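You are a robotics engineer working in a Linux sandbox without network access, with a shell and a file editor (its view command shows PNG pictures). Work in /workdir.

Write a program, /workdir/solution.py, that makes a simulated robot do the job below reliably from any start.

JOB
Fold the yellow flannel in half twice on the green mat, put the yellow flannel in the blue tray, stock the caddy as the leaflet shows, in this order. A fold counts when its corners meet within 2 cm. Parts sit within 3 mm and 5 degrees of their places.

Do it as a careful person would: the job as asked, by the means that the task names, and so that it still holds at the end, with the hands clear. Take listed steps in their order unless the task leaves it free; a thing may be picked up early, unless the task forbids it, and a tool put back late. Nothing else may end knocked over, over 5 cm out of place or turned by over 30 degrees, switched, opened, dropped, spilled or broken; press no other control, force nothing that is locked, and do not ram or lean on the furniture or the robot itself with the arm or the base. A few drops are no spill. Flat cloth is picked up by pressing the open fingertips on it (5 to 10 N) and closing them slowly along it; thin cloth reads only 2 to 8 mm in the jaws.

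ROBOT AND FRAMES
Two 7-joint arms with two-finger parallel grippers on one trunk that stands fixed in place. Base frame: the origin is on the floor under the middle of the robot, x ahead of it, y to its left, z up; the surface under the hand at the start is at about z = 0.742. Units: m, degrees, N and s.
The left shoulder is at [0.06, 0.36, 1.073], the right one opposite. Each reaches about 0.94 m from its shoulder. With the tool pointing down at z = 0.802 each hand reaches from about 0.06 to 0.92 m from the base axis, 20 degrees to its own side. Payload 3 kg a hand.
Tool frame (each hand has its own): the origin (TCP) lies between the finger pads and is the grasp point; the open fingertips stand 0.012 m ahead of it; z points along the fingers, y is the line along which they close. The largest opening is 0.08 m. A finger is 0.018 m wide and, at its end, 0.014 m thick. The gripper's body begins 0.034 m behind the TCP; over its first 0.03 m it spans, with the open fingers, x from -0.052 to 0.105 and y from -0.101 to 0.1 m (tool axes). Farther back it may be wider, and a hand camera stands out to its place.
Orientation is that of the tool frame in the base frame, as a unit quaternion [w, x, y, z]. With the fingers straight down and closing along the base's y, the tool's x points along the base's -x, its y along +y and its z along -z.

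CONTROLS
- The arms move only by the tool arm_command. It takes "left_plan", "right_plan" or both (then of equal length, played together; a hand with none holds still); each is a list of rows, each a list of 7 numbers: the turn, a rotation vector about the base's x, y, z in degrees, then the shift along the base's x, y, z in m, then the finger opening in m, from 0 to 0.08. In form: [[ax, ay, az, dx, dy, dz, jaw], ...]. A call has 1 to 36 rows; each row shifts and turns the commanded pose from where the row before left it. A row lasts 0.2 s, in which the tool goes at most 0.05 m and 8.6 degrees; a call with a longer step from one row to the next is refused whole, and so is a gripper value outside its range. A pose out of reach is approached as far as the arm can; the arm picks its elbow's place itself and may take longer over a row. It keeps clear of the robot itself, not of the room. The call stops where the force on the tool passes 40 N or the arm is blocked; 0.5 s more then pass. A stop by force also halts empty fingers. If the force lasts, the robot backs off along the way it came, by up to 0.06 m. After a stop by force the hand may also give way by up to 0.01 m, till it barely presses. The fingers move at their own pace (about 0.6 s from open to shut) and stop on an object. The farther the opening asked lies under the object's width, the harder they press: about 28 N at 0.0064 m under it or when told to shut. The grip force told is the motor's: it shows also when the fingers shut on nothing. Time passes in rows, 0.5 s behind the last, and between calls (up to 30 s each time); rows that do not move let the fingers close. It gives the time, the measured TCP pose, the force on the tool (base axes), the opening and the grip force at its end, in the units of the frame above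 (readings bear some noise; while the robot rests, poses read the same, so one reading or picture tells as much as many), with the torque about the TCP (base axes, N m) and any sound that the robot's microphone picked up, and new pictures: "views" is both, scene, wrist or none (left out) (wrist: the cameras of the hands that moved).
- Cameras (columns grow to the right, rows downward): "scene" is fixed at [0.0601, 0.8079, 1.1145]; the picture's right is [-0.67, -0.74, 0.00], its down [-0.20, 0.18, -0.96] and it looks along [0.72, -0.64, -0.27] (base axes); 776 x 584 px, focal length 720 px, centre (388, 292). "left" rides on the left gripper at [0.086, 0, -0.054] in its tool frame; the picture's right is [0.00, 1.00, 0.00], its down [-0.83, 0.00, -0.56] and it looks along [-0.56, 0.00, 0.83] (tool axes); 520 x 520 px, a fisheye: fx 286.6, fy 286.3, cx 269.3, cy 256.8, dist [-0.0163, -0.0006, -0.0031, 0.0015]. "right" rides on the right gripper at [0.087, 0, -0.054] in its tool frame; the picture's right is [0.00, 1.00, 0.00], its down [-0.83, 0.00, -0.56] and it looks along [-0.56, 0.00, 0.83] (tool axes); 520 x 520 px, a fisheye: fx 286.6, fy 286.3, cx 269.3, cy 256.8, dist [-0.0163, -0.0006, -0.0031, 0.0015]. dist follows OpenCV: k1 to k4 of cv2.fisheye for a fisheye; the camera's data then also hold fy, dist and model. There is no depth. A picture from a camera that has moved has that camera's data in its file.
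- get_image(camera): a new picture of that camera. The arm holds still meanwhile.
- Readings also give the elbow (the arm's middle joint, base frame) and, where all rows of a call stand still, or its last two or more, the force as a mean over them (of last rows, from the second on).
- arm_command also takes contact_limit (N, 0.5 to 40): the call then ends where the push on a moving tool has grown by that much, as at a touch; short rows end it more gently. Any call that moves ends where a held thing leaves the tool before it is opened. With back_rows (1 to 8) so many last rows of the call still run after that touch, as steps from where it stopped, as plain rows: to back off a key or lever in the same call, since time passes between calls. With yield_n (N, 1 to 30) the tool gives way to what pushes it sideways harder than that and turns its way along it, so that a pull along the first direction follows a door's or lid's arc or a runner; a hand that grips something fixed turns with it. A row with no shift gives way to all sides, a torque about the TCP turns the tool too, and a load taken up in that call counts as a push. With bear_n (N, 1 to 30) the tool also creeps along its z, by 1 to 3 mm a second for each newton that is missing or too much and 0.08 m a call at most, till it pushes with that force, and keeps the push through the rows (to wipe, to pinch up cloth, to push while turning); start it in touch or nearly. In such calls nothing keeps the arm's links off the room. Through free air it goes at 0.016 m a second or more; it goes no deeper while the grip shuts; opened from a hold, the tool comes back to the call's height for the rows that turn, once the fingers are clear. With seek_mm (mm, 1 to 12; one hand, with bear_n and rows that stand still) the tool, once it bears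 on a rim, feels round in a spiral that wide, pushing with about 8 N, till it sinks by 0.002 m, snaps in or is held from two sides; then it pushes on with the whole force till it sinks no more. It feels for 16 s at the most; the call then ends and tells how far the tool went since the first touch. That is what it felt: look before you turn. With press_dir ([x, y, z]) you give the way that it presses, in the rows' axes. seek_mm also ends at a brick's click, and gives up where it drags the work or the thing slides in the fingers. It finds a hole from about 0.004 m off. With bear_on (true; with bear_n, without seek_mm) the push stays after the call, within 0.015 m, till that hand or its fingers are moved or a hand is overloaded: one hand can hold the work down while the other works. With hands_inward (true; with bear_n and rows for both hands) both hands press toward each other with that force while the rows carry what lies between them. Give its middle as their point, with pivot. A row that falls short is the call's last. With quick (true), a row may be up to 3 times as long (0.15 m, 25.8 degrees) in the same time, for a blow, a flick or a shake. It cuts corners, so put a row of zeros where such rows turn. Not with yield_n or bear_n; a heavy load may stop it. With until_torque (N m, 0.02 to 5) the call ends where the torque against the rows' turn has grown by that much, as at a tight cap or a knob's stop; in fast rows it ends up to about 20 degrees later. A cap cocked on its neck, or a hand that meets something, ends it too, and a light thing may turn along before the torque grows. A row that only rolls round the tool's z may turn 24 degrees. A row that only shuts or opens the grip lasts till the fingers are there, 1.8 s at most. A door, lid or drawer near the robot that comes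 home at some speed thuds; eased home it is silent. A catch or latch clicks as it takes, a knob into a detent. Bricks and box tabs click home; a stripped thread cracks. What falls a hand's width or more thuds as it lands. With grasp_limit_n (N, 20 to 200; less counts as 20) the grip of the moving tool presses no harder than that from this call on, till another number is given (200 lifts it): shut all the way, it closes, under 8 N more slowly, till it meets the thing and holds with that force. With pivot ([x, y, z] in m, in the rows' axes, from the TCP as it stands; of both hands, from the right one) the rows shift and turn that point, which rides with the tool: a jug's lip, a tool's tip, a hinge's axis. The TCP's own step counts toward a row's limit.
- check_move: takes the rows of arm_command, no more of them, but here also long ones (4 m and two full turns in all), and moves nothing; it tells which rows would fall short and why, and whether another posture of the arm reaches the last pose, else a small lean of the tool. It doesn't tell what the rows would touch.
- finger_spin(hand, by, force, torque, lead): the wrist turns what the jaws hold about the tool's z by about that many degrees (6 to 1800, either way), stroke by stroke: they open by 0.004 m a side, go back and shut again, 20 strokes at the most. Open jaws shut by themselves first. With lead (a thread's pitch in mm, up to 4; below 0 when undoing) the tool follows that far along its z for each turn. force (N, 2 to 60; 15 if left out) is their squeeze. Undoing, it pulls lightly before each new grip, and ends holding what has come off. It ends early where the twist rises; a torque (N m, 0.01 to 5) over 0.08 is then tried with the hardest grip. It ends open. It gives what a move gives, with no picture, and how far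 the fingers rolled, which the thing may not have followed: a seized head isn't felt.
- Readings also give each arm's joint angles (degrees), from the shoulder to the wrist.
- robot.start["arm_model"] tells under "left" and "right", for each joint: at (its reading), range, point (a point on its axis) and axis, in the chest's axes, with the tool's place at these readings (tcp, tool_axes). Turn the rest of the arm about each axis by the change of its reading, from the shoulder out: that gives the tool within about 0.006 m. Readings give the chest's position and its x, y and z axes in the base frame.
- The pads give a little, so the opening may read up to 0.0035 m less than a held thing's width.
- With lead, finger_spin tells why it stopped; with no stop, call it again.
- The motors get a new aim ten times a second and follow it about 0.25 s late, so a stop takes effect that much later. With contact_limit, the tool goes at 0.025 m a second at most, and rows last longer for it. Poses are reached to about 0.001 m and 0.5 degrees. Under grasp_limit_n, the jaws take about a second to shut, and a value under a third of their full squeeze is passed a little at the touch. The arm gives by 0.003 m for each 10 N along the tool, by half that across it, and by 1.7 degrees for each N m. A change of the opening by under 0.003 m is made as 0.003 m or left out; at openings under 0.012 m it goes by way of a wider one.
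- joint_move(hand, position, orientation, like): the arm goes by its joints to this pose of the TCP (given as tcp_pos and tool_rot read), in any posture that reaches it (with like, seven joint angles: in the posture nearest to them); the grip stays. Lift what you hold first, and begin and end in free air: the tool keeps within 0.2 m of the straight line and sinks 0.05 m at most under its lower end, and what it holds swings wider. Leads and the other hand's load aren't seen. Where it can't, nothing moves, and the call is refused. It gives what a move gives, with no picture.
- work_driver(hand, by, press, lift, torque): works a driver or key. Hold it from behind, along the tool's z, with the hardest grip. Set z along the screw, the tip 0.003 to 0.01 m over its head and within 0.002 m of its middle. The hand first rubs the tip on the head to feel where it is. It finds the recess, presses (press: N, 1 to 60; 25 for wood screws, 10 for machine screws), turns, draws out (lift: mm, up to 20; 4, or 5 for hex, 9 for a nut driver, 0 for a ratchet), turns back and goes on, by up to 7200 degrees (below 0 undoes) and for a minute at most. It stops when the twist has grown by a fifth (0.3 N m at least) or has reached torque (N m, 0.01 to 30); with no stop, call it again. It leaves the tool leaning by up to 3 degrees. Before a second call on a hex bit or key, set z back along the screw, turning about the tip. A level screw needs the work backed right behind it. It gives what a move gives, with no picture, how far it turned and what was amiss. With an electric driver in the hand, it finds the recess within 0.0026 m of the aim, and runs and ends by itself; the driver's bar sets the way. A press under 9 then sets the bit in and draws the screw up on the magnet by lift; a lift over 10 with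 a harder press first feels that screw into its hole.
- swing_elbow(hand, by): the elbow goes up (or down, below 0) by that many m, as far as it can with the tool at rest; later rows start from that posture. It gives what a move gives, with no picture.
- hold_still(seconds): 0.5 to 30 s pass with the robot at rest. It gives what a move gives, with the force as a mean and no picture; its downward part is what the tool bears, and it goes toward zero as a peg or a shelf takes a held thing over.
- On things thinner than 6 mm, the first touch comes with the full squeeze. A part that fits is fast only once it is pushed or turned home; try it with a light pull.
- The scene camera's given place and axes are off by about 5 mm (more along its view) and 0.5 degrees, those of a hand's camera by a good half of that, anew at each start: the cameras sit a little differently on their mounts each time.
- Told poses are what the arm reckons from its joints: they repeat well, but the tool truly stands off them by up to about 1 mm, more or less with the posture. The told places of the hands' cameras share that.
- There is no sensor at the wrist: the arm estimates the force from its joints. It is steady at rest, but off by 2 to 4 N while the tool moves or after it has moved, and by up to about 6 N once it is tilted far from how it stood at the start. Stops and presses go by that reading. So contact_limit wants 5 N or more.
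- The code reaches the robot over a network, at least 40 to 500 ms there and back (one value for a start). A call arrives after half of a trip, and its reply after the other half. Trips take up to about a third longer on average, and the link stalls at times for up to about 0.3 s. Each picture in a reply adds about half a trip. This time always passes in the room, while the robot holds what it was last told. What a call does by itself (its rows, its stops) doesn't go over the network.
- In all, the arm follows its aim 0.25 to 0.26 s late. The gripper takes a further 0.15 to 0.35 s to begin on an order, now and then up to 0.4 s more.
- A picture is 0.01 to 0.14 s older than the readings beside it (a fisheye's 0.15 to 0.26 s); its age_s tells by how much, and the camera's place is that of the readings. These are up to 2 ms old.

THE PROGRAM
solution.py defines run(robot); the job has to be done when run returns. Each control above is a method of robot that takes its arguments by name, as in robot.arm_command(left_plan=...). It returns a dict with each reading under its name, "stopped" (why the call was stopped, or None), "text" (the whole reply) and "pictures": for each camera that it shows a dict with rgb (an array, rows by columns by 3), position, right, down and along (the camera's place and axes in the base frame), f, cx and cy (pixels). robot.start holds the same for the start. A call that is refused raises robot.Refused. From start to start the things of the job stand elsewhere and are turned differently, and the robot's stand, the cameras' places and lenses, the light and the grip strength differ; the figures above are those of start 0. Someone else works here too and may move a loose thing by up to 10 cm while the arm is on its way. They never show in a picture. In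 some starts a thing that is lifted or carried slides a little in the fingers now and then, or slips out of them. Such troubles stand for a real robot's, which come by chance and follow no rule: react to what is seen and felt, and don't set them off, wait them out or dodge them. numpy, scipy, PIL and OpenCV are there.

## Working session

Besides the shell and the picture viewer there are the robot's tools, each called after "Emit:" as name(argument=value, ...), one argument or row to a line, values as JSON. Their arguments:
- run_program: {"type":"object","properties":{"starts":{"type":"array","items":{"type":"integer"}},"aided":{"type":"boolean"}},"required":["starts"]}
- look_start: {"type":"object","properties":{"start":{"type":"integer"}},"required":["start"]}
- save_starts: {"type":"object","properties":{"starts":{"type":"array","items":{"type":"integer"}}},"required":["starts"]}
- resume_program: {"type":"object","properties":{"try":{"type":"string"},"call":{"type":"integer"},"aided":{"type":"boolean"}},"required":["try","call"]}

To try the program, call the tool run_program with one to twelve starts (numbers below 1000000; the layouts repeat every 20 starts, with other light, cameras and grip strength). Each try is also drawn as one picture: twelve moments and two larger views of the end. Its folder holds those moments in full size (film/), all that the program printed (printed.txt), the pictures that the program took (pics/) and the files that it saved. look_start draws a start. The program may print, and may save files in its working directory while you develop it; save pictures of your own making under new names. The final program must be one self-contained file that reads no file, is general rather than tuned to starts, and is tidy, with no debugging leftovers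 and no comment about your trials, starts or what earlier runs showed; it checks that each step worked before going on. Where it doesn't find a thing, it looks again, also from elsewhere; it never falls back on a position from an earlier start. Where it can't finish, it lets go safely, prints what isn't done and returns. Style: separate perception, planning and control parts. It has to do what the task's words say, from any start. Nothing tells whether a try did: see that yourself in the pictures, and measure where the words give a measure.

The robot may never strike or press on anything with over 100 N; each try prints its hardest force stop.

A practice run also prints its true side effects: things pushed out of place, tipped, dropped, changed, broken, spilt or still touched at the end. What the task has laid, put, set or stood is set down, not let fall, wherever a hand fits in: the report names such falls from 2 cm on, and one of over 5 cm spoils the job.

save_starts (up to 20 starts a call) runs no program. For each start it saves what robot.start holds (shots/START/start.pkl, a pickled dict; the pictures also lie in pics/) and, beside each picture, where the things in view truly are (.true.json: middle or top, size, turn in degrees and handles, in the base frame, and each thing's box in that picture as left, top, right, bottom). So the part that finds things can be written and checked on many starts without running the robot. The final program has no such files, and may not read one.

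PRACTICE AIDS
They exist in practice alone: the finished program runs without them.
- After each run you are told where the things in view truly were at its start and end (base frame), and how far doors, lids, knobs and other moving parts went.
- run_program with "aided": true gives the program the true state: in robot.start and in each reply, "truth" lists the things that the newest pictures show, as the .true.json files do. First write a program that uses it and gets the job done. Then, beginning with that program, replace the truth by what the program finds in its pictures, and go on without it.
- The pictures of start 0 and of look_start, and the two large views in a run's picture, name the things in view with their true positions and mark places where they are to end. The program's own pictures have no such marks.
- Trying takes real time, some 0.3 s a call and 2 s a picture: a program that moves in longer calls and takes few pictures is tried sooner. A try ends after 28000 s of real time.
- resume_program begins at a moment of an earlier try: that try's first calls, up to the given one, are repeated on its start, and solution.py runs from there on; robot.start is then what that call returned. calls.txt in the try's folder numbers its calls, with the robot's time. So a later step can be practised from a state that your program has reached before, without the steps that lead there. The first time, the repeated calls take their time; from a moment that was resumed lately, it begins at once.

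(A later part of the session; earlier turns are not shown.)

View /workdir/v/a.png

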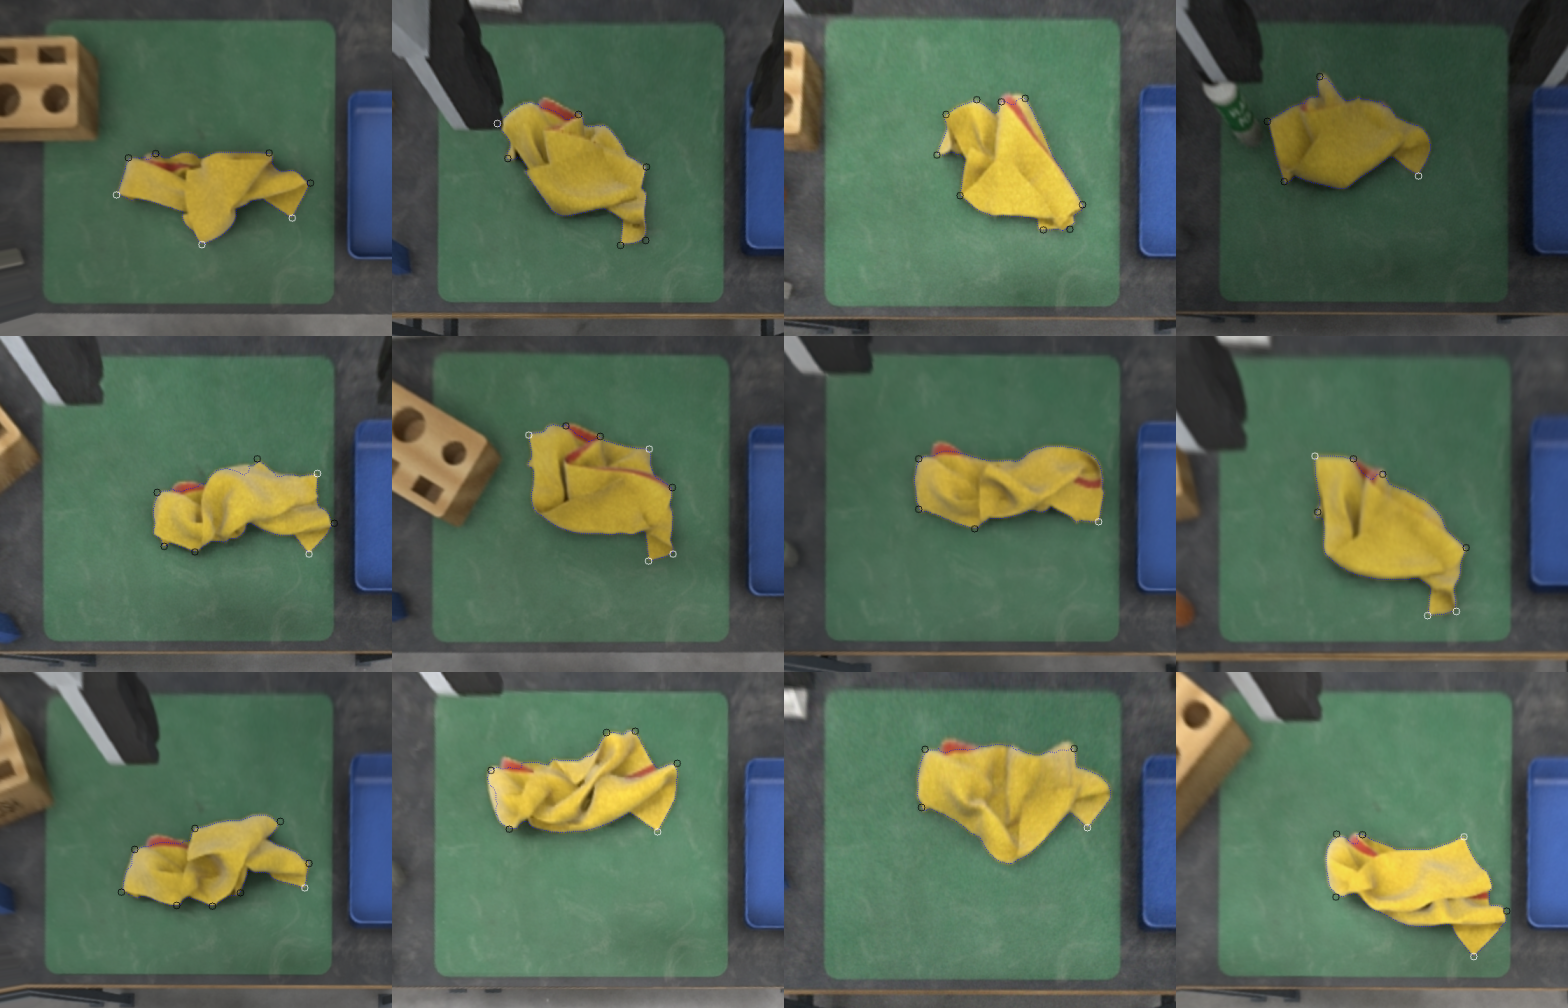

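```bash
cd /workdir; ls; cat solution.py; cat harness.py; wc -l src/*
```

```text
__pycache__
cam.py
dev.py
harness.py
mont.py
pics
runs
shots
show.py
solution.py
src
start0
tops.py
v
import sys; sys.path.insert(0,'/workdir')
import harness
def run(robot): harness.run(robot)
"""Development wrapper: logs every call and keeps the flannel's views."""
import glob, time, builtins, traceback, numpy as np, cv2, types, sys, pickle, json
from PIL import Image
def log(*a):
    with open('log.txt','a') as f: builtins.print(*[np.round(x,4).tolist() if isinstance(x,(np.ndarray,float)) else x for x in a],file=f)
def build():
    return ''.join(open(f).read() for f in sorted(glob.glob('/workdir/src/*.py')))
def load():
    m=types.ModuleType('sol'); sys.modules['sol']=m; m.note=log
    src=build(); open('sol_used.py','w').write(src) if 'runs' in __import__('os').getcwd() else None
    import linecache; linecache.cache['sol.py']=(len(src),None,src.splitlines(True),'sol.py')
    exec(compile(src,'sol.py','exec'),m.__dict__); return m
def thing(o,name):
    for t in o.get('truth') or []:
        if t['name']==name: return t
class Proxy:
    def __init__(s,r): s._r=r; s.start=r.start; s.Refused=r.Refused; s.n=0; s.last=r.start; s.pic=None
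    def __getattr__(s,name):
        def f(**kw):
            t=time.time(); s.n+=1
            fr=[x.name for x in traceback.extract_stack() if x.filename=='sol.py' and x.name not in('play','run','<lambda>')]
            try: o=getattr(s._r,name)(**kw)
            except Exception as e: log(f'[{s.n}] {name} REFUSED',e,kw); raise
            s.last=o
            ex={k:v for k,v in kw.items() if not k.endswith('_plan')}
            for c,p in o.get('pictures',{}).items():
                Image.fromarray(p['rgb']).save(f'c{s.n:03d}_{c}.png')
                json.dump({**{k:(v.tolist() if hasattr(v,'tolist') else v) for k,v in p.items() if k!='rgb'},'truth':o.get('truth'),'pose':{k:v for k,v in getattr(s,'read',{}).items() if k.startswith(c+'_')}},open(f'c{s.n:03d}_{c}.json','w'))
            if 'left_tcp_pos' in o: s.read=o
            fl=thing(o,'yellow flannel') if name=='get_image' else None
            log(f"[{s.n}] {'>'.join(fr[-3:])} t={o.get('clock','')} r={time.time()-t:.0f}",ex or '',('STOP '+o['stopped'][:90]) if o.get('stopped') else '',
                *[f"{h[0]}:{o[h+'_tcp_pos']} F{o[h+'_ft_force']} w{o[h+'_gripper_width']} g{o[h+'_gripper_force']}" for h in('left','right') if h+'_plan' in kw],
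                *( [fl['own_corners'],fl['lies_open']] if fl else []),*[v for k,v in o.items() if 'sound' in k or 'heard' in k])
            return o
        return f
def draw(m,f,truth,label):
    i=np.clip(f.plan.image,0,255).astype(np.uint8).copy(); P=lambda p: tuple(int(round(v)) for v in ((np.array(p[:2])-f.plan.low)/f.plan.step)[::-1])
    for p in f.outline[::3]: cv2.circle(i,P(p),0,(0,0,255),-1)
    for c in f.corners(): cv2.circle(i,P(c.tip),5,(255,255,255) if c.square else (0,0,0),1)
    for a,b in f.free_edges(): cv2.line(i,P(a.tip),P(b.tip),(0,255,255),1)
    i=i[::-1,::-1].copy(); H,W=i.shape[:2]
    if truth:
        for k,c in enumerate(truth['own_corners']):
            q=P(c); q=(W-1-q[0],H-1-q[1]); cv2.circle(i,q,3,(255,0,255),-1); cv2.putText(i,f'{k}z{int((c[2]-0.742)*1000)}',q,0,0.6,(255,255,255),1)
    return i[90:-70,90:-70]
def setup(robot):
    m=load(); p=Proxy(robot); init=m.Flannel.__init__
    def wrapped(self,*a,**k):
        init(self,*a,**k); Image.fromarray(draw(m,self,thing(p.last,'yellow flannel'),'')).save(f'top{p.n:03d}.png')
    m.Flannel.__init__=wrapped
    return m,p
def run(robot,f=None):
    m,p=setup(robot)
    try: (f or (lambda m,p:m.run(p)))(m,p)
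    except Exception as e:
        log(traceback.format_exc()); print('EXC',repr(e)[:200],'at call',p.n)
  120 src/a_base.py
  260 src/b_see.py
   73 src/d_ctl.py
  144 src/e_cloth.py
   11 src/z_run.py
  608 total
```

```bash
cd /workdir; cat src/a_base.py src/b_see.py
```

```text
"""Fold the flannel twice on the mat, lay it in the tray, then stock the polishing caddy.

The file has four parts: geometry, perception, planning and control; run() is at the end.
Lengths are in metres, angles in degrees, all places in the robot's base frame.
"""
import itertools
from dataclasses import dataclass, field, replace

import cv2
import numpy as np
from scipy import ndimage, optimize
from scipy.spatial.transform import Rotation

# ======================================================================================
# Geometry
# ======================================================================================

HANDS = ("left", "right")
SHOULDER = {"left": np.array([0.06, 0.36, 1.073]), "right": np.array([0.06, -0.36, 1.073])}
WRIST_BEHIND, WRIST_ASIDE = 0.207, 0.088    # the wrist's centre as seen from the TCP
EASY_STRETCH, FULL_STRETCH = 0.700, 0.716   # shoulder to wrist: with room to spare, and at most
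TIP_AHEAD, FINGER_HALF_WIDTH, JAW_MAX = 0.012, 0.009, 0.08
FINGERS_DOWN = Rotation.from_matrix(np.diag([-1.0, 1.0, -1.0]))
MAT_Z, BENCH_Z = 0.742, 0.740
UP = np.array([0.0, 0.0, 1.0])


class Trouble(Exception):
    """A step did not work out; the message says how."""


def unit(v):
    v = np.asarray(v, float)
    return v / max(np.linalg.norm(v), 1e-12)


def heading(angle):
    return np.array([np.cos(np.radians(angle)), np.sin(np.radians(angle))])


def angle_of(v):
    return float(np.degrees(np.arctan2(v[1], v[0])))


def wrap(angle, period=360.0):
    return (angle + period / 2) % period - period / 2


def left_of(v):
    return np.array([-v[1], v[0]])


def at(xy, z):
    return np.array([xy[0], xy[1], z], float)


def turn2d(angle):
    return np.column_stack([heading(angle), left_of(heading(angle))])


@dataclass(frozen=True, eq=False)
class Pose:
    """A hand's pose: turned by yaw about the vertical, then leant so that the fingers point
    along the level vector lean, by as many degrees as it is long. At yaw 0 the fingers close
    along y and the camera is on the robot's side. Yaw is not wrapped: it follows the wrist."""
    pos: np.ndarray
    yaw: float = 0.0
    lean: np.ndarray = field(default_factory=lambda: np.zeros(2))

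    @property
    def rotation(self):
        leaning = Rotation.from_rotvec([self.lean[1], -self.lean[0], 0], degrees=True)
        return leaning * Rotation.from_euler("z", self.yaw, degrees=True) * FINGERS_DOWN

    @property
    def axes(self):
        return self.rotation.as_matrix()

    @staticmethod
    def from_rotation(pos, rotation, near_yaw):
        fingers = rotation.as_matrix()[:, 2]
        lean = unit(fingers[:2]) * np.degrees(np.arccos(np.clip(-fingers[2], -1, 1)))
        rest = rotation.as_matrix().T @ Pose(pos, 0.0, lean).axes
        yaw = np.degrees(np.arctan2(rest[1, 0], rest[0, 0]))
        return Pose(np.asarray(pos, float), near_yaw + wrap(yaw - near_yaw), lean)

    def shifted(self, by):
        return replace(self, pos=self.pos + by)

    def raised(self, by):
        return self.shifted(by * UP)

    def blend(self, other, share):
        return Pose(self.pos + share * (other.pos - self.pos), self.yaw + share * (other.yaw - self.yaw),
                    self.lean + share * (other.lean - self.lean))


def bearing(hand, pos):
    """The direction from the hand's shoulder to a place."""
    return angle_of(np.asarray(pos)[:2] - SHOULDER[hand][:2])


def stretch(hand, pose):
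    """How far from the shoulder the wrist must be for this pose."""
    fingers = pose.axes[:, 2]
    span = pose.pos - WRIST_BEHIND * fingers - SHOULDER[hand]
    along = span @ fingers
    return np.hypot(np.linalg.norm(span - along * fingers) - WRIST_ASIDE, along)


def reaching(hand, pos, yaw=0.0, most=60):
    """The pose at pos that leans away from the shoulder just as far as the arm's reach asks."""
    away = heading(bearing(hand, pos))
    for tilt in range(0, most + 1, 2):
        pose = Pose(np.asarray(pos, float), yaw, tilt * away)
        if stretch(hand, pose) < EASY_STRETCH:
            break
    return pose


# ======================================================================================
# Perception: cameras and colours
# ======================================================================================

class View:
    """A picture with its camera, white-balanced and held as brightness and two log colour ratios."""

    def __init__(self, picture):
        self.rgb = np.asarray(picture["rgb"])
        self.position = np.array(picture["position"], float)
        told = np.array([picture["right"], picture["down"], picture["along"]], float)
        self.axes = Rotation.from_matrix(told).as_matrix()
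        self.focal = np.array([picture["f"], picture.get("fy", picture["f"])], float)
        self.centre = np.array([picture["cx"], picture["cy"]], float)
        self.dist = np.array(picture["dist"], float) if "dist" in picture else None
        self.image = self._balanced(self.rgb)

    @staticmethod
    def _balanced(rgb):
        image = rgb.astype(np.float32) + 2
        light, red, blue = colour_ratios(cv2.blur(image, (5, 5))[40:330:4, 60:-60:4])
        grey = (np.abs(red) < 0.16) & (np.abs(blue + 0.03) < 0.2) & (light > 25) & (light < 130)
        if grey.sum() > 150:
            image *= np.exp([-np.median(red[grey]), 0, -np.median(blue[grey])]).astype(np.float32)
        return image

    def project(self, points):
        local = (np.asarray(points, float) - self.position) @ self.axes.T
        if self.dist is None:
            return self.centre + self.focal * local[..., :2] / np.maximum(local[..., 2:], 1e-6)
        radius = np.maximum(np.hypot(local[..., 0], local[..., 1]), 1e-9)
        return self.centre + self.focal * local[..., :2] * (self._bent(np.arctan2(radius, local[..., 2])) / radius)[..., None]

    def _bent(self, theta):
        t2, k = theta * theta, self.dist
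        return theta * (1 + t2 * (k[0] + t2 * (k[1] + t2 * (k[2] + t2 * k[3]))))

    def rays(self, pixels):
        flat = (np.asarray(pixels, float) - self.centre) / self.focal
        if self.dist is None:
            local = np.concatenate([flat, np.ones_like(flat[..., :1])], -1)
            return local / np.linalg.norm(local, axis=-1, keepdims=True) @ self.axes
        bent = np.maximum(np.linalg.norm(flat, axis=-1, keepdims=True), 1e-9)
        theta = bent
        for _ in range(4):
            theta = theta * bent / self._bent(theta)
        return np.concatenate([flat / bent * np.sin(theta), np.cos(theta)], -1) @ self.axes

    def on_plane(self, pixels, z):
        rays = self.rays(pixels)
        return self.position + rays * (z - self.position[2]) / np.minimum(rays[..., 2:], -1e-6)

    def shows(self, pixels):
        """Whether pixels lie in the lens's circle and clear of the hand's own body."""
        u, v = pixels[..., 0], pixels[..., 1]
        inside = (u > 1) & (v > 1) & (u < self.rgb.shape[1] - 2) & (v < self.rgb.shape[0] - 2)
        if self.dist is None:
            return inside
        du, dv = u - self.centre[0], v - self.centre[1]
        return inside & (np.hypot(du, dv) < 290) & (dv < 175 - 0.0009 * du ** 2)


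def colour_ratios(image):
    """Brightness, log(red / green) and log(blue / green)."""
    return image.mean(-1), np.log(image[..., 0] / image[..., 1]), np.log(image[..., 2] / image[..., 1])


COLOURS = {
    "yellow": lambda light, red, blue: (red > -0.08) & (red < 0.42) & (blue < -0.32 - 1.3 * np.maximum(red, 0)),
    "warm": lambda light, red, blue: (red > -0.05) & (blue < -0.2 + 0.5 * np.maximum(red, 0)),
    "wood": lambda light, red, blue: (red > 0.1) & (red < 0.5) & (blue < -1.4 * red) & (blue > -0.25 - 1.6 * red),
    "orange": lambda light, red, blue: (red > 0.4) & (blue < -0.7 * red) & (blue > -1.6 * red),
    "red": lambda light, red, blue: (red > 0.45) & (blue > -0.55 * red),
    "blue": lambda light, red, blue: (red < -0.15) & (blue > 0.25),
    "green": lambda light, red, blue: (red < -0.17) & (blue < -0.08),
}


class Plan:
    """A view redrawn as seen from straight above, true to scale at the height z."""

    def __init__(self, view, low, high, z, step=0.001):
        self.low, self.step = np.asarray(low, float), step
        shape = np.round((np.asarray(high) - self.low) / step).astype(int)
        grid = self.low + step * np.moveaxis(np.indices(shape), 0, -1)
        pixels = view.project(np.dstack([grid, np.full(shape, z)])).astype(np.float32)
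        self.seen = view.shows(pixels)
        self.image = cv2.remap(view.image, pixels[..., 0], pixels[..., 1], cv2.INTER_LINEAR,
                               borderMode=cv2.BORDER_REPLICATE)
        self.ratios = colour_ratios(cv2.GaussianBlur(self.image, (0, 0), 0.0008 / step))

    def colour(self, name):
        return COLOURS[name](*self.ratios) & self.seen & (self.ratios[0] > 12)

    def places(self, cells):
        return self.low + self.step * np.asarray(cells, float)

    def sample(self, grid, places):
        cells = (np.asarray(places) - self.low) / self.step
        return ndimage.map_coordinates(grid.astype(np.float32), np.moveaxis(cells, -1, 0), order=1, cval=0.0)

    def outline(self, mask):
        """The anticlockwise outline of a mask's largest patch, in even steps."""
        contours, _ = cv2.findContours(mask.astype(np.uint8), cv2.RETR_EXTERNAL, cv2.CHAIN_APPROX_NONE)
        points = self.places(max(contours, key=cv2.contourArea)[:, 0, ::-1])
        if cv2.contourArea(points.astype(np.float32), oriented=True) < 0:
            points = points[::-1]
        points = ndimage.gaussian_filter1d(points, 1.0, axis=0, mode="wrap")
        walked = np.concatenate([[0], np.cumsum(np.linalg.norm(np.diff(points, axis=0), axis=1))])
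        even = np.arange(0, walked[-1], 0.001)
        return np.column_stack([np.interp(even, walked, points[:, k]) for k in (0, 1)])


def largest(mask):
    labels, count = ndimage.label(mask)
    if count == 0:
        return mask
    return labels == 1 + np.argmax(np.bincount(labels.ravel())[1:])


def disc(radius):
    return cv2.getStructuringElement(cv2.MORPH_ELLIPSE, (2 * radius + 1, 2 * radius + 1))


def opened(mask, radius):
    return cv2.morphologyEx(mask.astype(np.uint8), cv2.MORPH_OPEN, disc(radius)) > 0


def closed(mask, radius):
    return cv2.morphologyEx(mask.astype(np.uint8), cv2.MORPH_CLOSE, disc(radius)) > 0


def grown(mask, radius):
    return cv2.dilate(mask.astype(np.uint8), disc(radius)) > 0


@dataclass(frozen=True, eq=False)
class Rectangle:
    middle: np.ndarray
    size: np.ndarray        # along the axis at yaw, and across it
    yaw: float

    @staticmethod
    def around(points):
        """The smallest rectangle round some points, with its yaw within 45 degrees of x."""
        middle, size, yaw = cv2.minAreaRect((np.asarray(points) * 1000).astype(np.float32))
        swapped = round((yaw - wrap(yaw, 90)) / 90) % 2
        return Rectangle(np.array(middle) / 1000, np.array(size[::-1] if swapped else size) / 1000, wrap(yaw, 90))

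    def place(self, along, across):
        return self.middle + turn2d(self.yaw) @ [along, across]

    def local(self, places):
        return (np.asarray(places) - self.middle) @ turn2d(self.yaw)

    def outside_by(self, places):
        """How far places lie outside the rectangle; below 0 inside."""
        return (np.abs(self.local(places)) - self.size / 2).max(-1)

    @property
    def corners(self):
        return np.array([self.place(*(self.size / 2 * s)) for s in ((-1, -1), (1, -1), (1, 1), (-1, 1))])


def find_mat(view):
    """The green mat's rectangle, or None unless the view shows all of it."""
    plan = Plan(view, (0.35, -0.75), (1.2, 0.65), MAT_Z, 0.002)
    patch = largest(opened(plan.colour("green"), 5))
    if patch.sum() * plan.step ** 2 < 0.06:
        return None
    mat = Rectangle.around(plan.places(np.argwhere(patch)))
    return mat if np.all(mat.size > 0.36) and np.all(mat.size < 0.48) else None


# ======================================================================================
# Perception: the flannel
# ======================================================================================

FLANNEL_SIDE = 0.30
FLANNEL_Z = MAT_Z + 0.002


@dataclass(frozen=True, eq=False)
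class Corner:
    """A corner of an outline, with the directions of its two edges and how far they run straight."""
    tip: np.ndarray
    ahead: np.ndarray       # anticlockwise along the outline
    back: np.ndarray
    run_ahead: float
    run_back: float

    @property
    def angle(self):
        return float(np.degrees(np.arccos(np.clip(self.ahead @ self.back, -1, 1))))

    @property
    def inward(self):
        return unit(self.ahead + self.back)

    @property
    def square(self):
        return abs(self.angle - 90) < 14 and min(self.run_ahead, self.run_back) > 0.035


class Flannel:
    """The flannel's silhouette on the bench, as one view shows it."""

    def __init__(self, view, middle, z=FLANNEL_Z):
        self.view = view
        self.plan = plan = Plan(view, middle - (0.32, 0.36), middle + (0.32, 0.36), z)
        core = largest(closed(opened(plan.colour("yellow"), 2), 9))
        self.mask = ndimage.binary_fill_holes(largest(opened(plan.colour("warm") & grown(core, 6), 1)))
        self.area = self.mask.sum() * plan.step ** 2
        if self.area < 0.001:
            raise Trouble("the flannel is not in view")
        self.outline = plan.outline(self.mask)
        self.middle = plan.places(np.argwhere(self.mask).mean(0))
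        self.depth = (ndimage.distance_transform_edt(self.mask) - ndimage.distance_transform_edt(~self.mask)) * plan.step

    def inside_by(self, places):
        return self.plan.sample(self.depth + 1, places) - 1

    def farthest(self, direction):
        return self.outline[np.argmax(self.outline @ direction)]

    def corners(self):
        """The outline's sharp convex corners."""
        line, reach = self.outline, 18
        ahead, back = np.roll(line, -reach, 0) - line, np.roll(line, reach, 0) - line
        inner = np.degrees(np.arctan2(ahead[:, 0] * back[:, 1] - ahead[:, 1] * back[:, 0], (ahead * back).sum(1))) % 360
        peaks = np.flatnonzero((inner == ndimage.minimum_filter1d(inner, 2 * reach + 1, mode="wrap")) & (inner < 135))
        return [self._corner_at(index) for index in peaks]

    def _corner_at(self, index):
        edges = []
        for way in (1, -1):
            points = self.outline[(index + way * np.arange(4, 300)) % len(self.outline)]
            start = points[:28].mean(0)
            direction = unit(points[18:28].mean(0) - points[:10].mean(0))
            off = np.abs((points - start) @ left_of(direction)) > 0.002 + 0.1 * np.abs((points - start) @ direction)
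            edges.append((start, direction, 0.004 + 0.001 * (np.argmax(off) if off.any() else len(off))))
        (p, u, run_u), (q, v, run_v) = edges
        tip = self.outline[index]
        if abs(u @ left_of(v)) > 0.5:
            meeting = p + u * ((q - p) @ left_of(v)) / (u @ left_of(v))
            tip = meeting if np.linalg.norm(meeting - tip) < 0.006 else tip
        return Corner(tip, u, v, run_u, run_v)

    def free_edges(self):
        """Pairs of square corners, in anticlockwise order, that end one whole edge lying flat."""
        found = []
        for first, second in itertools.permutations([c for c in self.corners() if c.square], 2):
            edge = second.tip - first.tip
            along = unit(edge)
            if (abs(np.linalg.norm(edge) - FLANNEL_SIDE + 0.005) < 0.02
                    and first.ahead @ along > 0.94 and second.back @ along < -0.94):
                found.append((first, second))
        return found
```

```bash
cd /workdir; cat src/d_ctl.py src/e_cloth.py src/z_run.py; cat tops.py show.py mont.py cam.py
```

```text
# ======================================================================================
# Control: moving the hands
# ======================================================================================

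class Arms:
    """Straight moves of one or both hands, their grips and their cameras."""

    ROWS, MOST_TURN = 36, 8.0

    def __init__(self, robot):
        self.robot = robot
        self.reading = robot.start
        self.jaw = {hand: 0.0 if self.reading[hand + "_gripper_force"] > 8 else JAW_MAX for hand in HANDS}

    def pose(self, hand):
        pos = np.array(self.reading[hand + "_tcp_pos"], float)
        w, x, y, z = self.reading[hand + "_tool_rot"]
        roll = self.reading[hand + "_joint angles"][6] * (1 if hand == "left" else -1)
        return Pose.from_rotation(pos, Rotation.from_quat([x, y, z, w]), bearing(hand, pos) + roll)

    def width(self, hand):
        return float(self.reading[hand + "_gripper_width"])

    def force(self, hand):
        return np.array(self.reading.get(hand + "_mean force", self.reading[hand + "_ft_force"]), float)

    def look(self, camera):
        return View(self.robot.get_image(camera=camera)["pictures"][camera])

    def wait(self, seconds):
        self.reading = self.robot.hold_still(seconds=seconds)

    def play(self, rows, **options):
        """Send rows (hand -> list); returns why the call was stopped, or None."""
        plans = {hand + "_plan": [[float(v) for v in row] for row in plan] for hand, plan in rows.items()}
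        self.reading = self.robot.arm_command(**plans, **options)
        self.jaw.update({hand: float(plan[-1][6]) for hand, plan in rows.items()})
        return self.reading["stopped"]

    def rows_along(self, paths, speed):
        """Rows that take the hands through their waypoints in step, at this speed in m/s."""
        now = {hand: self.pose(hand) for hand in paths}
        rows = {hand: [] for hand in paths}
        for goals in zip(*paths.values()):
            legs = {hand: (now[hand], goal) for hand, goal in zip(paths, goals)}
            count = max(max(np.linalg.norm(b.pos - a.pos) / (0.2 * speed),
                            np.hypot(b.yaw - a.yaw, 1.2 * np.linalg.norm(b.lean - a.lean)) / self.MOST_TURN)
                        for a, b in legs.values())
            count = max(1, int(np.ceil(count)))
            for hand, (a, b) in legs.items():
                poses = [a.blend(b, k / count) for k in range(count + 1)]
                rows[hand] += [[*(q.rotation * p.rotation.inv()).as_rotvec(degrees=True), *(q.pos - p.pos), self.jaw[hand]]
                               for p, q in zip(poses, poses[1:])]
                now[hand] = b
        return rows

    def move(self, speed=0.22, **paths):
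        """Move hands (left=, right=: a pose or a list of as many) and make sure that they arrive."""
        paths = {hand: path if isinstance(path, list) else [path] for hand, path in paths.items()}
        rows = self.rows_along(paths, speed)
        for first in range(0, len(next(iter(rows.values()))), self.ROWS):
            stopped = self.play({hand: plan[first:first + self.ROWS] for hand, plan in rows.items()})
            if stopped:
                raise Trouble(stopped)
        for hand, path in paths.items():
            if np.linalg.norm(self.pose(hand).pos - path[-1].pos) > 0.012:
                raise Trouble(f"the {hand} hand fell short of {np.round(path[-1].pos, 3)}")

    def grip(self, **jaws):
        """Open or shut hands (left=, right=: the opening) where they are."""
        self.play({hand: [[0] * 6 + [jaw]] for hand, jaw in jaws.items()})


# ======================================================================================
# Planning: grips on the flannel
# ======================================================================================

PINCH_JAW, PINCH_FORCE = 0.03, 9.0
CLOTH_WIDTH = 0.0008        # shut jaws that read more than this hold cloth


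def pinch_pose(hand, spot, yaw, layers=1):
    """The pose with both fingertips on the cloth at spot, tipped about their line if reach asks for it."""
    for tilt in range(0, 29, 2):
        sin, cos = np.sin(np.radians(tilt)), np.cos(np.radians(tilt))
        ahead = TIP_AHEAD * sin - (FINGER_HALF_WIDTH - 0.003) * cos * min(tilt / 6, 1)
        height = TIP_AHEAD * cos + (FINGER_HALF_WIDTH - 0.003) * sin
        pose = Pose(at(spot - ahead * heading(yaw), MAT_Z + 0.002 * layers + height), yaw, tilt * heading(yaw))
        if stretch(hand, pose) < EASY_STRETCH + 0.005:
            return pose
    return None


def plan_pinch(hand, flannel, target, yaws, jaw=PINCH_JAW, margin=0.008):
    """The pinch nearest to target that has both fingertips on the cloth; earlier yaws are preferred."""
    offsets = 0.002 * np.moveaxis(np.mgrid[-35:36, -35:36], 0, -1).reshape(-1, 2)
    spots, best = target + offsets, None
    for rank, yaw in enumerate(yaws):
        span = (jaw / 2 + 0.004) * left_of(heading(yaw))
        room = np.min([flannel.inside_by(spots + share * span) for share in (-1, 0, 1)], axis=0)
        cost = np.linalg.norm(offsets, axis=1) + 10 * np.maximum(margin - room, 0) + 0.001 * rank
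        index = np.argmin(cost)
        pose = pinch_pose(hand, spots[index], yaw)
        if pose is not None and (best is None or cost[index] < best[0]):
            best = cost[index], pose
    if best is None:
        raise Trouble(f"the flannel is out of the {hand} hand's reach")
    return best[1]


def yaws_about(yaw, spread=45):
    return [yaw + turn for turn in sorted(range(-spread, spread + 1, 15), key=abs)]


# ======================================================================================
# Control: the flannel
# ======================================================================================

class Folder:
    """Opens the flannel out, folds it and lays it in the tray."""

    def __init__(self, arms, mat):
        self.arms, self.mat = arms, mat
        self.near = mat.middle[0] - mat.size[0] / 2     # x of the mat's edge on the robot's side
        self.lane = mat.middle[1] - 0.025               # y along which the flannel is laid

    def spot(self, ahead, aside, height):
        return np.array([self.near + ahead, self.lane + aside, MAT_Z + height])

    def hover(self, hand, ahead, aside, height, yaw=0.0):
        return reaching(hand, self.spot(ahead, aside, height), yaw)

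    def park(self, hand):
        return self.hover(hand, -0.03, 0.36 if hand == "left" else -0.36, 0.26)

    def see(self, hand):
        return Flannel(self.arms.look(hand), self.mat.middle)

    def holds(self, hand):
        return self.arms.jaw[hand] == 0 and self.arms.width(hand) > CLOTH_WIDTH

    def pinch(self, poses, jaw=PINCH_JAW, force=PINCH_FORCE, thick=0.003):
        """Press the open fingertips on the cloth, close them slowly, ease off; returns the hands that failed."""
        arms = self.arms
        arms.jaw.update(dict.fromkeys(poses, jaw))
        arms.move(**{hand: [pose.raised(0.07), pose.raised(thick + 0.01)] for hand, pose in poses.items()})
        arms.move(**{hand: pose.raised(thick) for hand, pose in poses.items()})
        arms.play({hand: [[0] * 6 + [jaw]] * 7 for hand in poses}, bear_n=force, press_dir=[0, 0, -1])
        closing = [[0, 0, 0, 0, 0, 0, gap] for gap in np.linspace(jaw, 0, 6)[1:]]
        easing = [[0, 0, 0, 0, 0, 0.001, 0]] * 4 + [[0] * 7]
        arms.play({hand: closing + easing for hand in poses})
        arms.play({hand: [[0, 0, 0, 0, 0, 0.004, 0]] * 2 for hand in poses})
        return [hand for hand in poses if not self.holds(hand)]

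    def let_go(self, *hands, rise=0.07):
        self.arms.grip(**dict.fromkeys(hands, PINCH_JAW))
        self.arms.move(speed=0.12, **{hand: self.arms.pose(hand).raised(rise) for hand in hands})

    def take(self, hand, lookout, choose, yaws, thick=0.003):
        """Look from lookout, pinch the place that choose picks on the flannel; tries again after a miss."""
        for attempt in range(4):
            self.arms.jaw[hand] = JAW_MAX
            self.arms.move(**{hand: lookout})
            flannel = self.see(hand)
            jaw = PINCH_JAW + 0.006 * attempt
            pose = plan_pinch(hand, flannel, choose(flannel), yaws, jaw, 0.008 + 0.002 * attempt)
            if not self.pinch({hand: pose}, jaw, PINCH_FORCE + min(attempt, 1), thick):
                return pose
            self.let_go(hand)
        raise Trouble(f"the {hand} hand gets no hold of the flannel")

    def trail_out(self):
        """Let the flannel hang from the right hand and draw it out over the mat: it ends in a corner."""
        arms = self.arms
        yaw = bearing("right", self.spot(0.13, 0, 0))
        arms.move(speed=0.2, right=[arms.pose("right").raised(0.1), self.hover("right", 0.13, 0.10, 0.47, yaw)])
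        arms.wait(0.8)
        arms.move(speed=0.15, right=[self.hover("right", 0.13, aside, height, yaw)
                                     for aside, height in ((-0.08, 0.29), (-0.26, 0.13), (-0.31, 0.12))])

    def both(self, ahead, height, left, right):
        return dict(left=self.hover("left", ahead, left, height), right=self.hover("right", ahead, right, height))

    def carry(self, stations, left, right, speed=0.13):
        """Move both hands, at these sideways places, through (ahead, height) stations."""
        steps = [self.both(ahead, height, left, right) for ahead, height in stations]
        self.arms.move(speed=speed, **{hand: [step[hand] for step in steps] for hand in HANDS})

    def open_out(self):
        arms = self.arms
        arms.move(left=self.park("left"))
        self.take("right", self.hover("right", 0.13, 0, 0.26), lambda f: f.farthest(unit([-0.3, -1])),
                  yaws_about(15), thick=0.01)
        self.trail_out()
        pose = self.take("left", self.hover("left", 0.17, 0.04, 0.22), lambda f: f.farthest([0, 1]), yaws_about(-30, 30),
                         thick=0.005)
        span = np.linalg.norm(pose.pos - arms.pose("right").pos) - 0.005
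        note("span", span)
        left, right = 0.16, 0.16 - span
        self.carry([(0.08, 0.15), (0.05, 0.29)], left, right, 0.18)
        arms.wait(0.8)
        self.carry([(0.17, 0.15), (0.25, 0.07), (0.27, 0.06)], left, right)
        self.let_go("right")
        held = arms.pose("left").pos[:2]
        self.take("right", self.hover("right", 0.09, -0.1, 0.22), lambda f: f.farthest([-1, 0]), yaws_about(-45, 15))
        arms.move(**{hand: arms.pose(hand).raised(0.06) for hand in HANDS})
        self.carry([(0.1, 0.2), (0.05, 0.345)], 0.125, -0.125, 0.18)
        arms.wait(0.8)
        self.arms.look("scene")
        self.carry([(0.17, 0.17), (0.27, 0.06), (0.28, 0.03)], 0.125, -0.125)
        self.let_go(*HANDS)
        arms.jaw["right"] = JAW_MAX
        arms.move(left=[arms.pose("left").raised(0.06), self.park("left")],
                  right=[arms.pose("right").raised(0.06), self.hover("right", 0.11, 0, 0.26)])
        return self.see("right")


def locate_mat(arms):
    arms.move(left=Pose(np.array([0.48, 0.36, 1.03])), right=Pose(np.array([0.62, -0.08, 1.06])))
    return find_mat(arms.look("right"))


def run(robot):
    arms = Arms(robot)
    mat = locate_mat(arms)
    note("mat", mat.middle, mat.size, mat.yaw)
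    flannel = Folder(arms, mat).open_out()
    print("edges", len(flannel.free_edges()), round(flannel.area / 0.09, 2))
import sys,glob
from mont import *
# usage: tops.py run cols scale pattern
cols=int(sys.argv[2]); sc=float(sys.argv[3]); pats=sys.argv[4:] or ['top*']
ims=[]
for d in sorted(glob.glob(f'/workdir/runs/{sys.argv[1]}*'),key=lambda d:int(d.split('start')[1].split('_')[0])):
    row=[]
    for pat in pats:
      for f in sorted(glob.glob(f'{d}/{pat}.png')):
        i=np.array(Image.open(f).convert('RGB'))
        i=cv2.resize(i,None,fx=sc,fy=sc,interpolation=cv2.INTER_AREA if sc<1 else cv2.INTER_CUBIC)
        cv2.putText(i,d.split('start')[1]+' '+f.split('/')[-1][:-4],(5,15),0,0.5,(255,0,255),2); row.append(i)
    ims+=row
save('/workdir/v/a.png',mont(ims,cols))
import sys,glob
from mont import *
# usage: show.py run cols scale name1 name2 ...   (names may be globs)
d=glob.glob(f'/workdir/runs/{sys.argv[1]}*')[0]; cols=int(sys.argv[2]); sc=float(sys.argv[3])
ims=[]
for n in sys.argv[4:]:
    fs=sorted(glob.glob(f'{d}/pics/{n}.png')) or sorted(glob.glob(f'{d}/{n}.png'))
    for f in fs:
        i=np.array(Image.open(f).convert('RGB'))
        i=cv2.resize(i,None,fx=sc,fy=sc,interpolation=cv2.INTER_AREA if sc<1 else cv2.INTER_CUBIC)
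        cv2.putText(i,f.split('/')[-1][:-4],(5,18),0,0.6,(255,0,255),2); ims.append(i)
save('/workdir/v/a.png',mont(ims,cols))
import sys, pickle, numpy as np, cv2
from PIL import Image
def mont(ims, cols, scale=1.0):
    ims=[cv2.resize(i,None,fx=scale,fy=scale,interpolation=cv2.INTER_AREA if scale<1 else cv2.INTER_CUBIC) for i in ims]
    h=max(i.shape[0] for i in ims); w=max(i.shape[1] for i in ims)
    rows=(len(ims)+cols-1)//cols
    o=np.zeros((rows*h,cols*w,3),np.uint8)
    for k,i in enumerate(ims):
        if i.ndim==2: i=np.dstack([i]*3)
        o[(k//cols)*h:(k//cols)*h+i.shape[0],(k%cols)*w:(k%cols)*w+i.shape[1]]=i
    return o
def load(s): return pickle.load(open(f'/workdir/shots/{s}/start.pkl','rb'))
def save(n,a): Image.fromarray(a).save(n)
if __name__=='__main__':
    for g in range(0,20,6):
        ims=[]
        for s in range(g,min(20,g+6)):
            i=load(s)['pictures']['scene']['rgb'][130:].copy(); cv2.putText(i,str(s),(10,30),0,1,(255,0,0),2); ims.append(i)
        save(f'v/scene{g}.png',mont(ims,2))
import numpy as np, json, cv2, glob
from PIL import Image
def loadpic(f):
    f=f[:-4] if f.endswith('.png') else f
    p=json.load(open(f+'.json')); p['rgb']=np.array(Image.open(f+'.png').convert('RGB')); return p
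def project(p,X):
    M=np.array([p['right'],p['down'],p['along']],float)
    c=(np.asarray(X,float)-np.array(p['position']))@M.T
    if 'dist' in p:
        r=np.hypot(c[...,0],c[...,1]); th=np.arctan2(r,c[...,2]); k=p['dist']; t2=th*th
        d=th*(1+t2*(k[0]+t2*(k[1]+t2*(k[2]+t2*k[3]))))/np.maximum(r,1e-9)
        return np.stack([p['cx']+p['f']*d*c[...,0],p['cy']+p['fy']*d*c[...,1]],-1)
    return np.stack([p['cx']+p['f']*c[...,0]/c[...,2],p['cy']+p['f']*c[...,1]/c[...,2]],-1)
def plane(p,o,u,v,nu,nv):
    X=np.array(o)+np.arange(nu)[None,:,None]*np.array(u)+np.arange(nv)[:,None,None]*np.array(v)
    m=project(p,X).astype(np.float32)
    return cv2.remap(p['rgb'],m[...,0],m[...,1],cv2.INTER_CUBIC)
def grid(i,step,c=(255,0,0)):
    i=i.copy(); j=i.copy()
    j[::step]=c; j[:,::step]=c
    return cv2.addWeighted(i,0.7,j,0.3,0)
```

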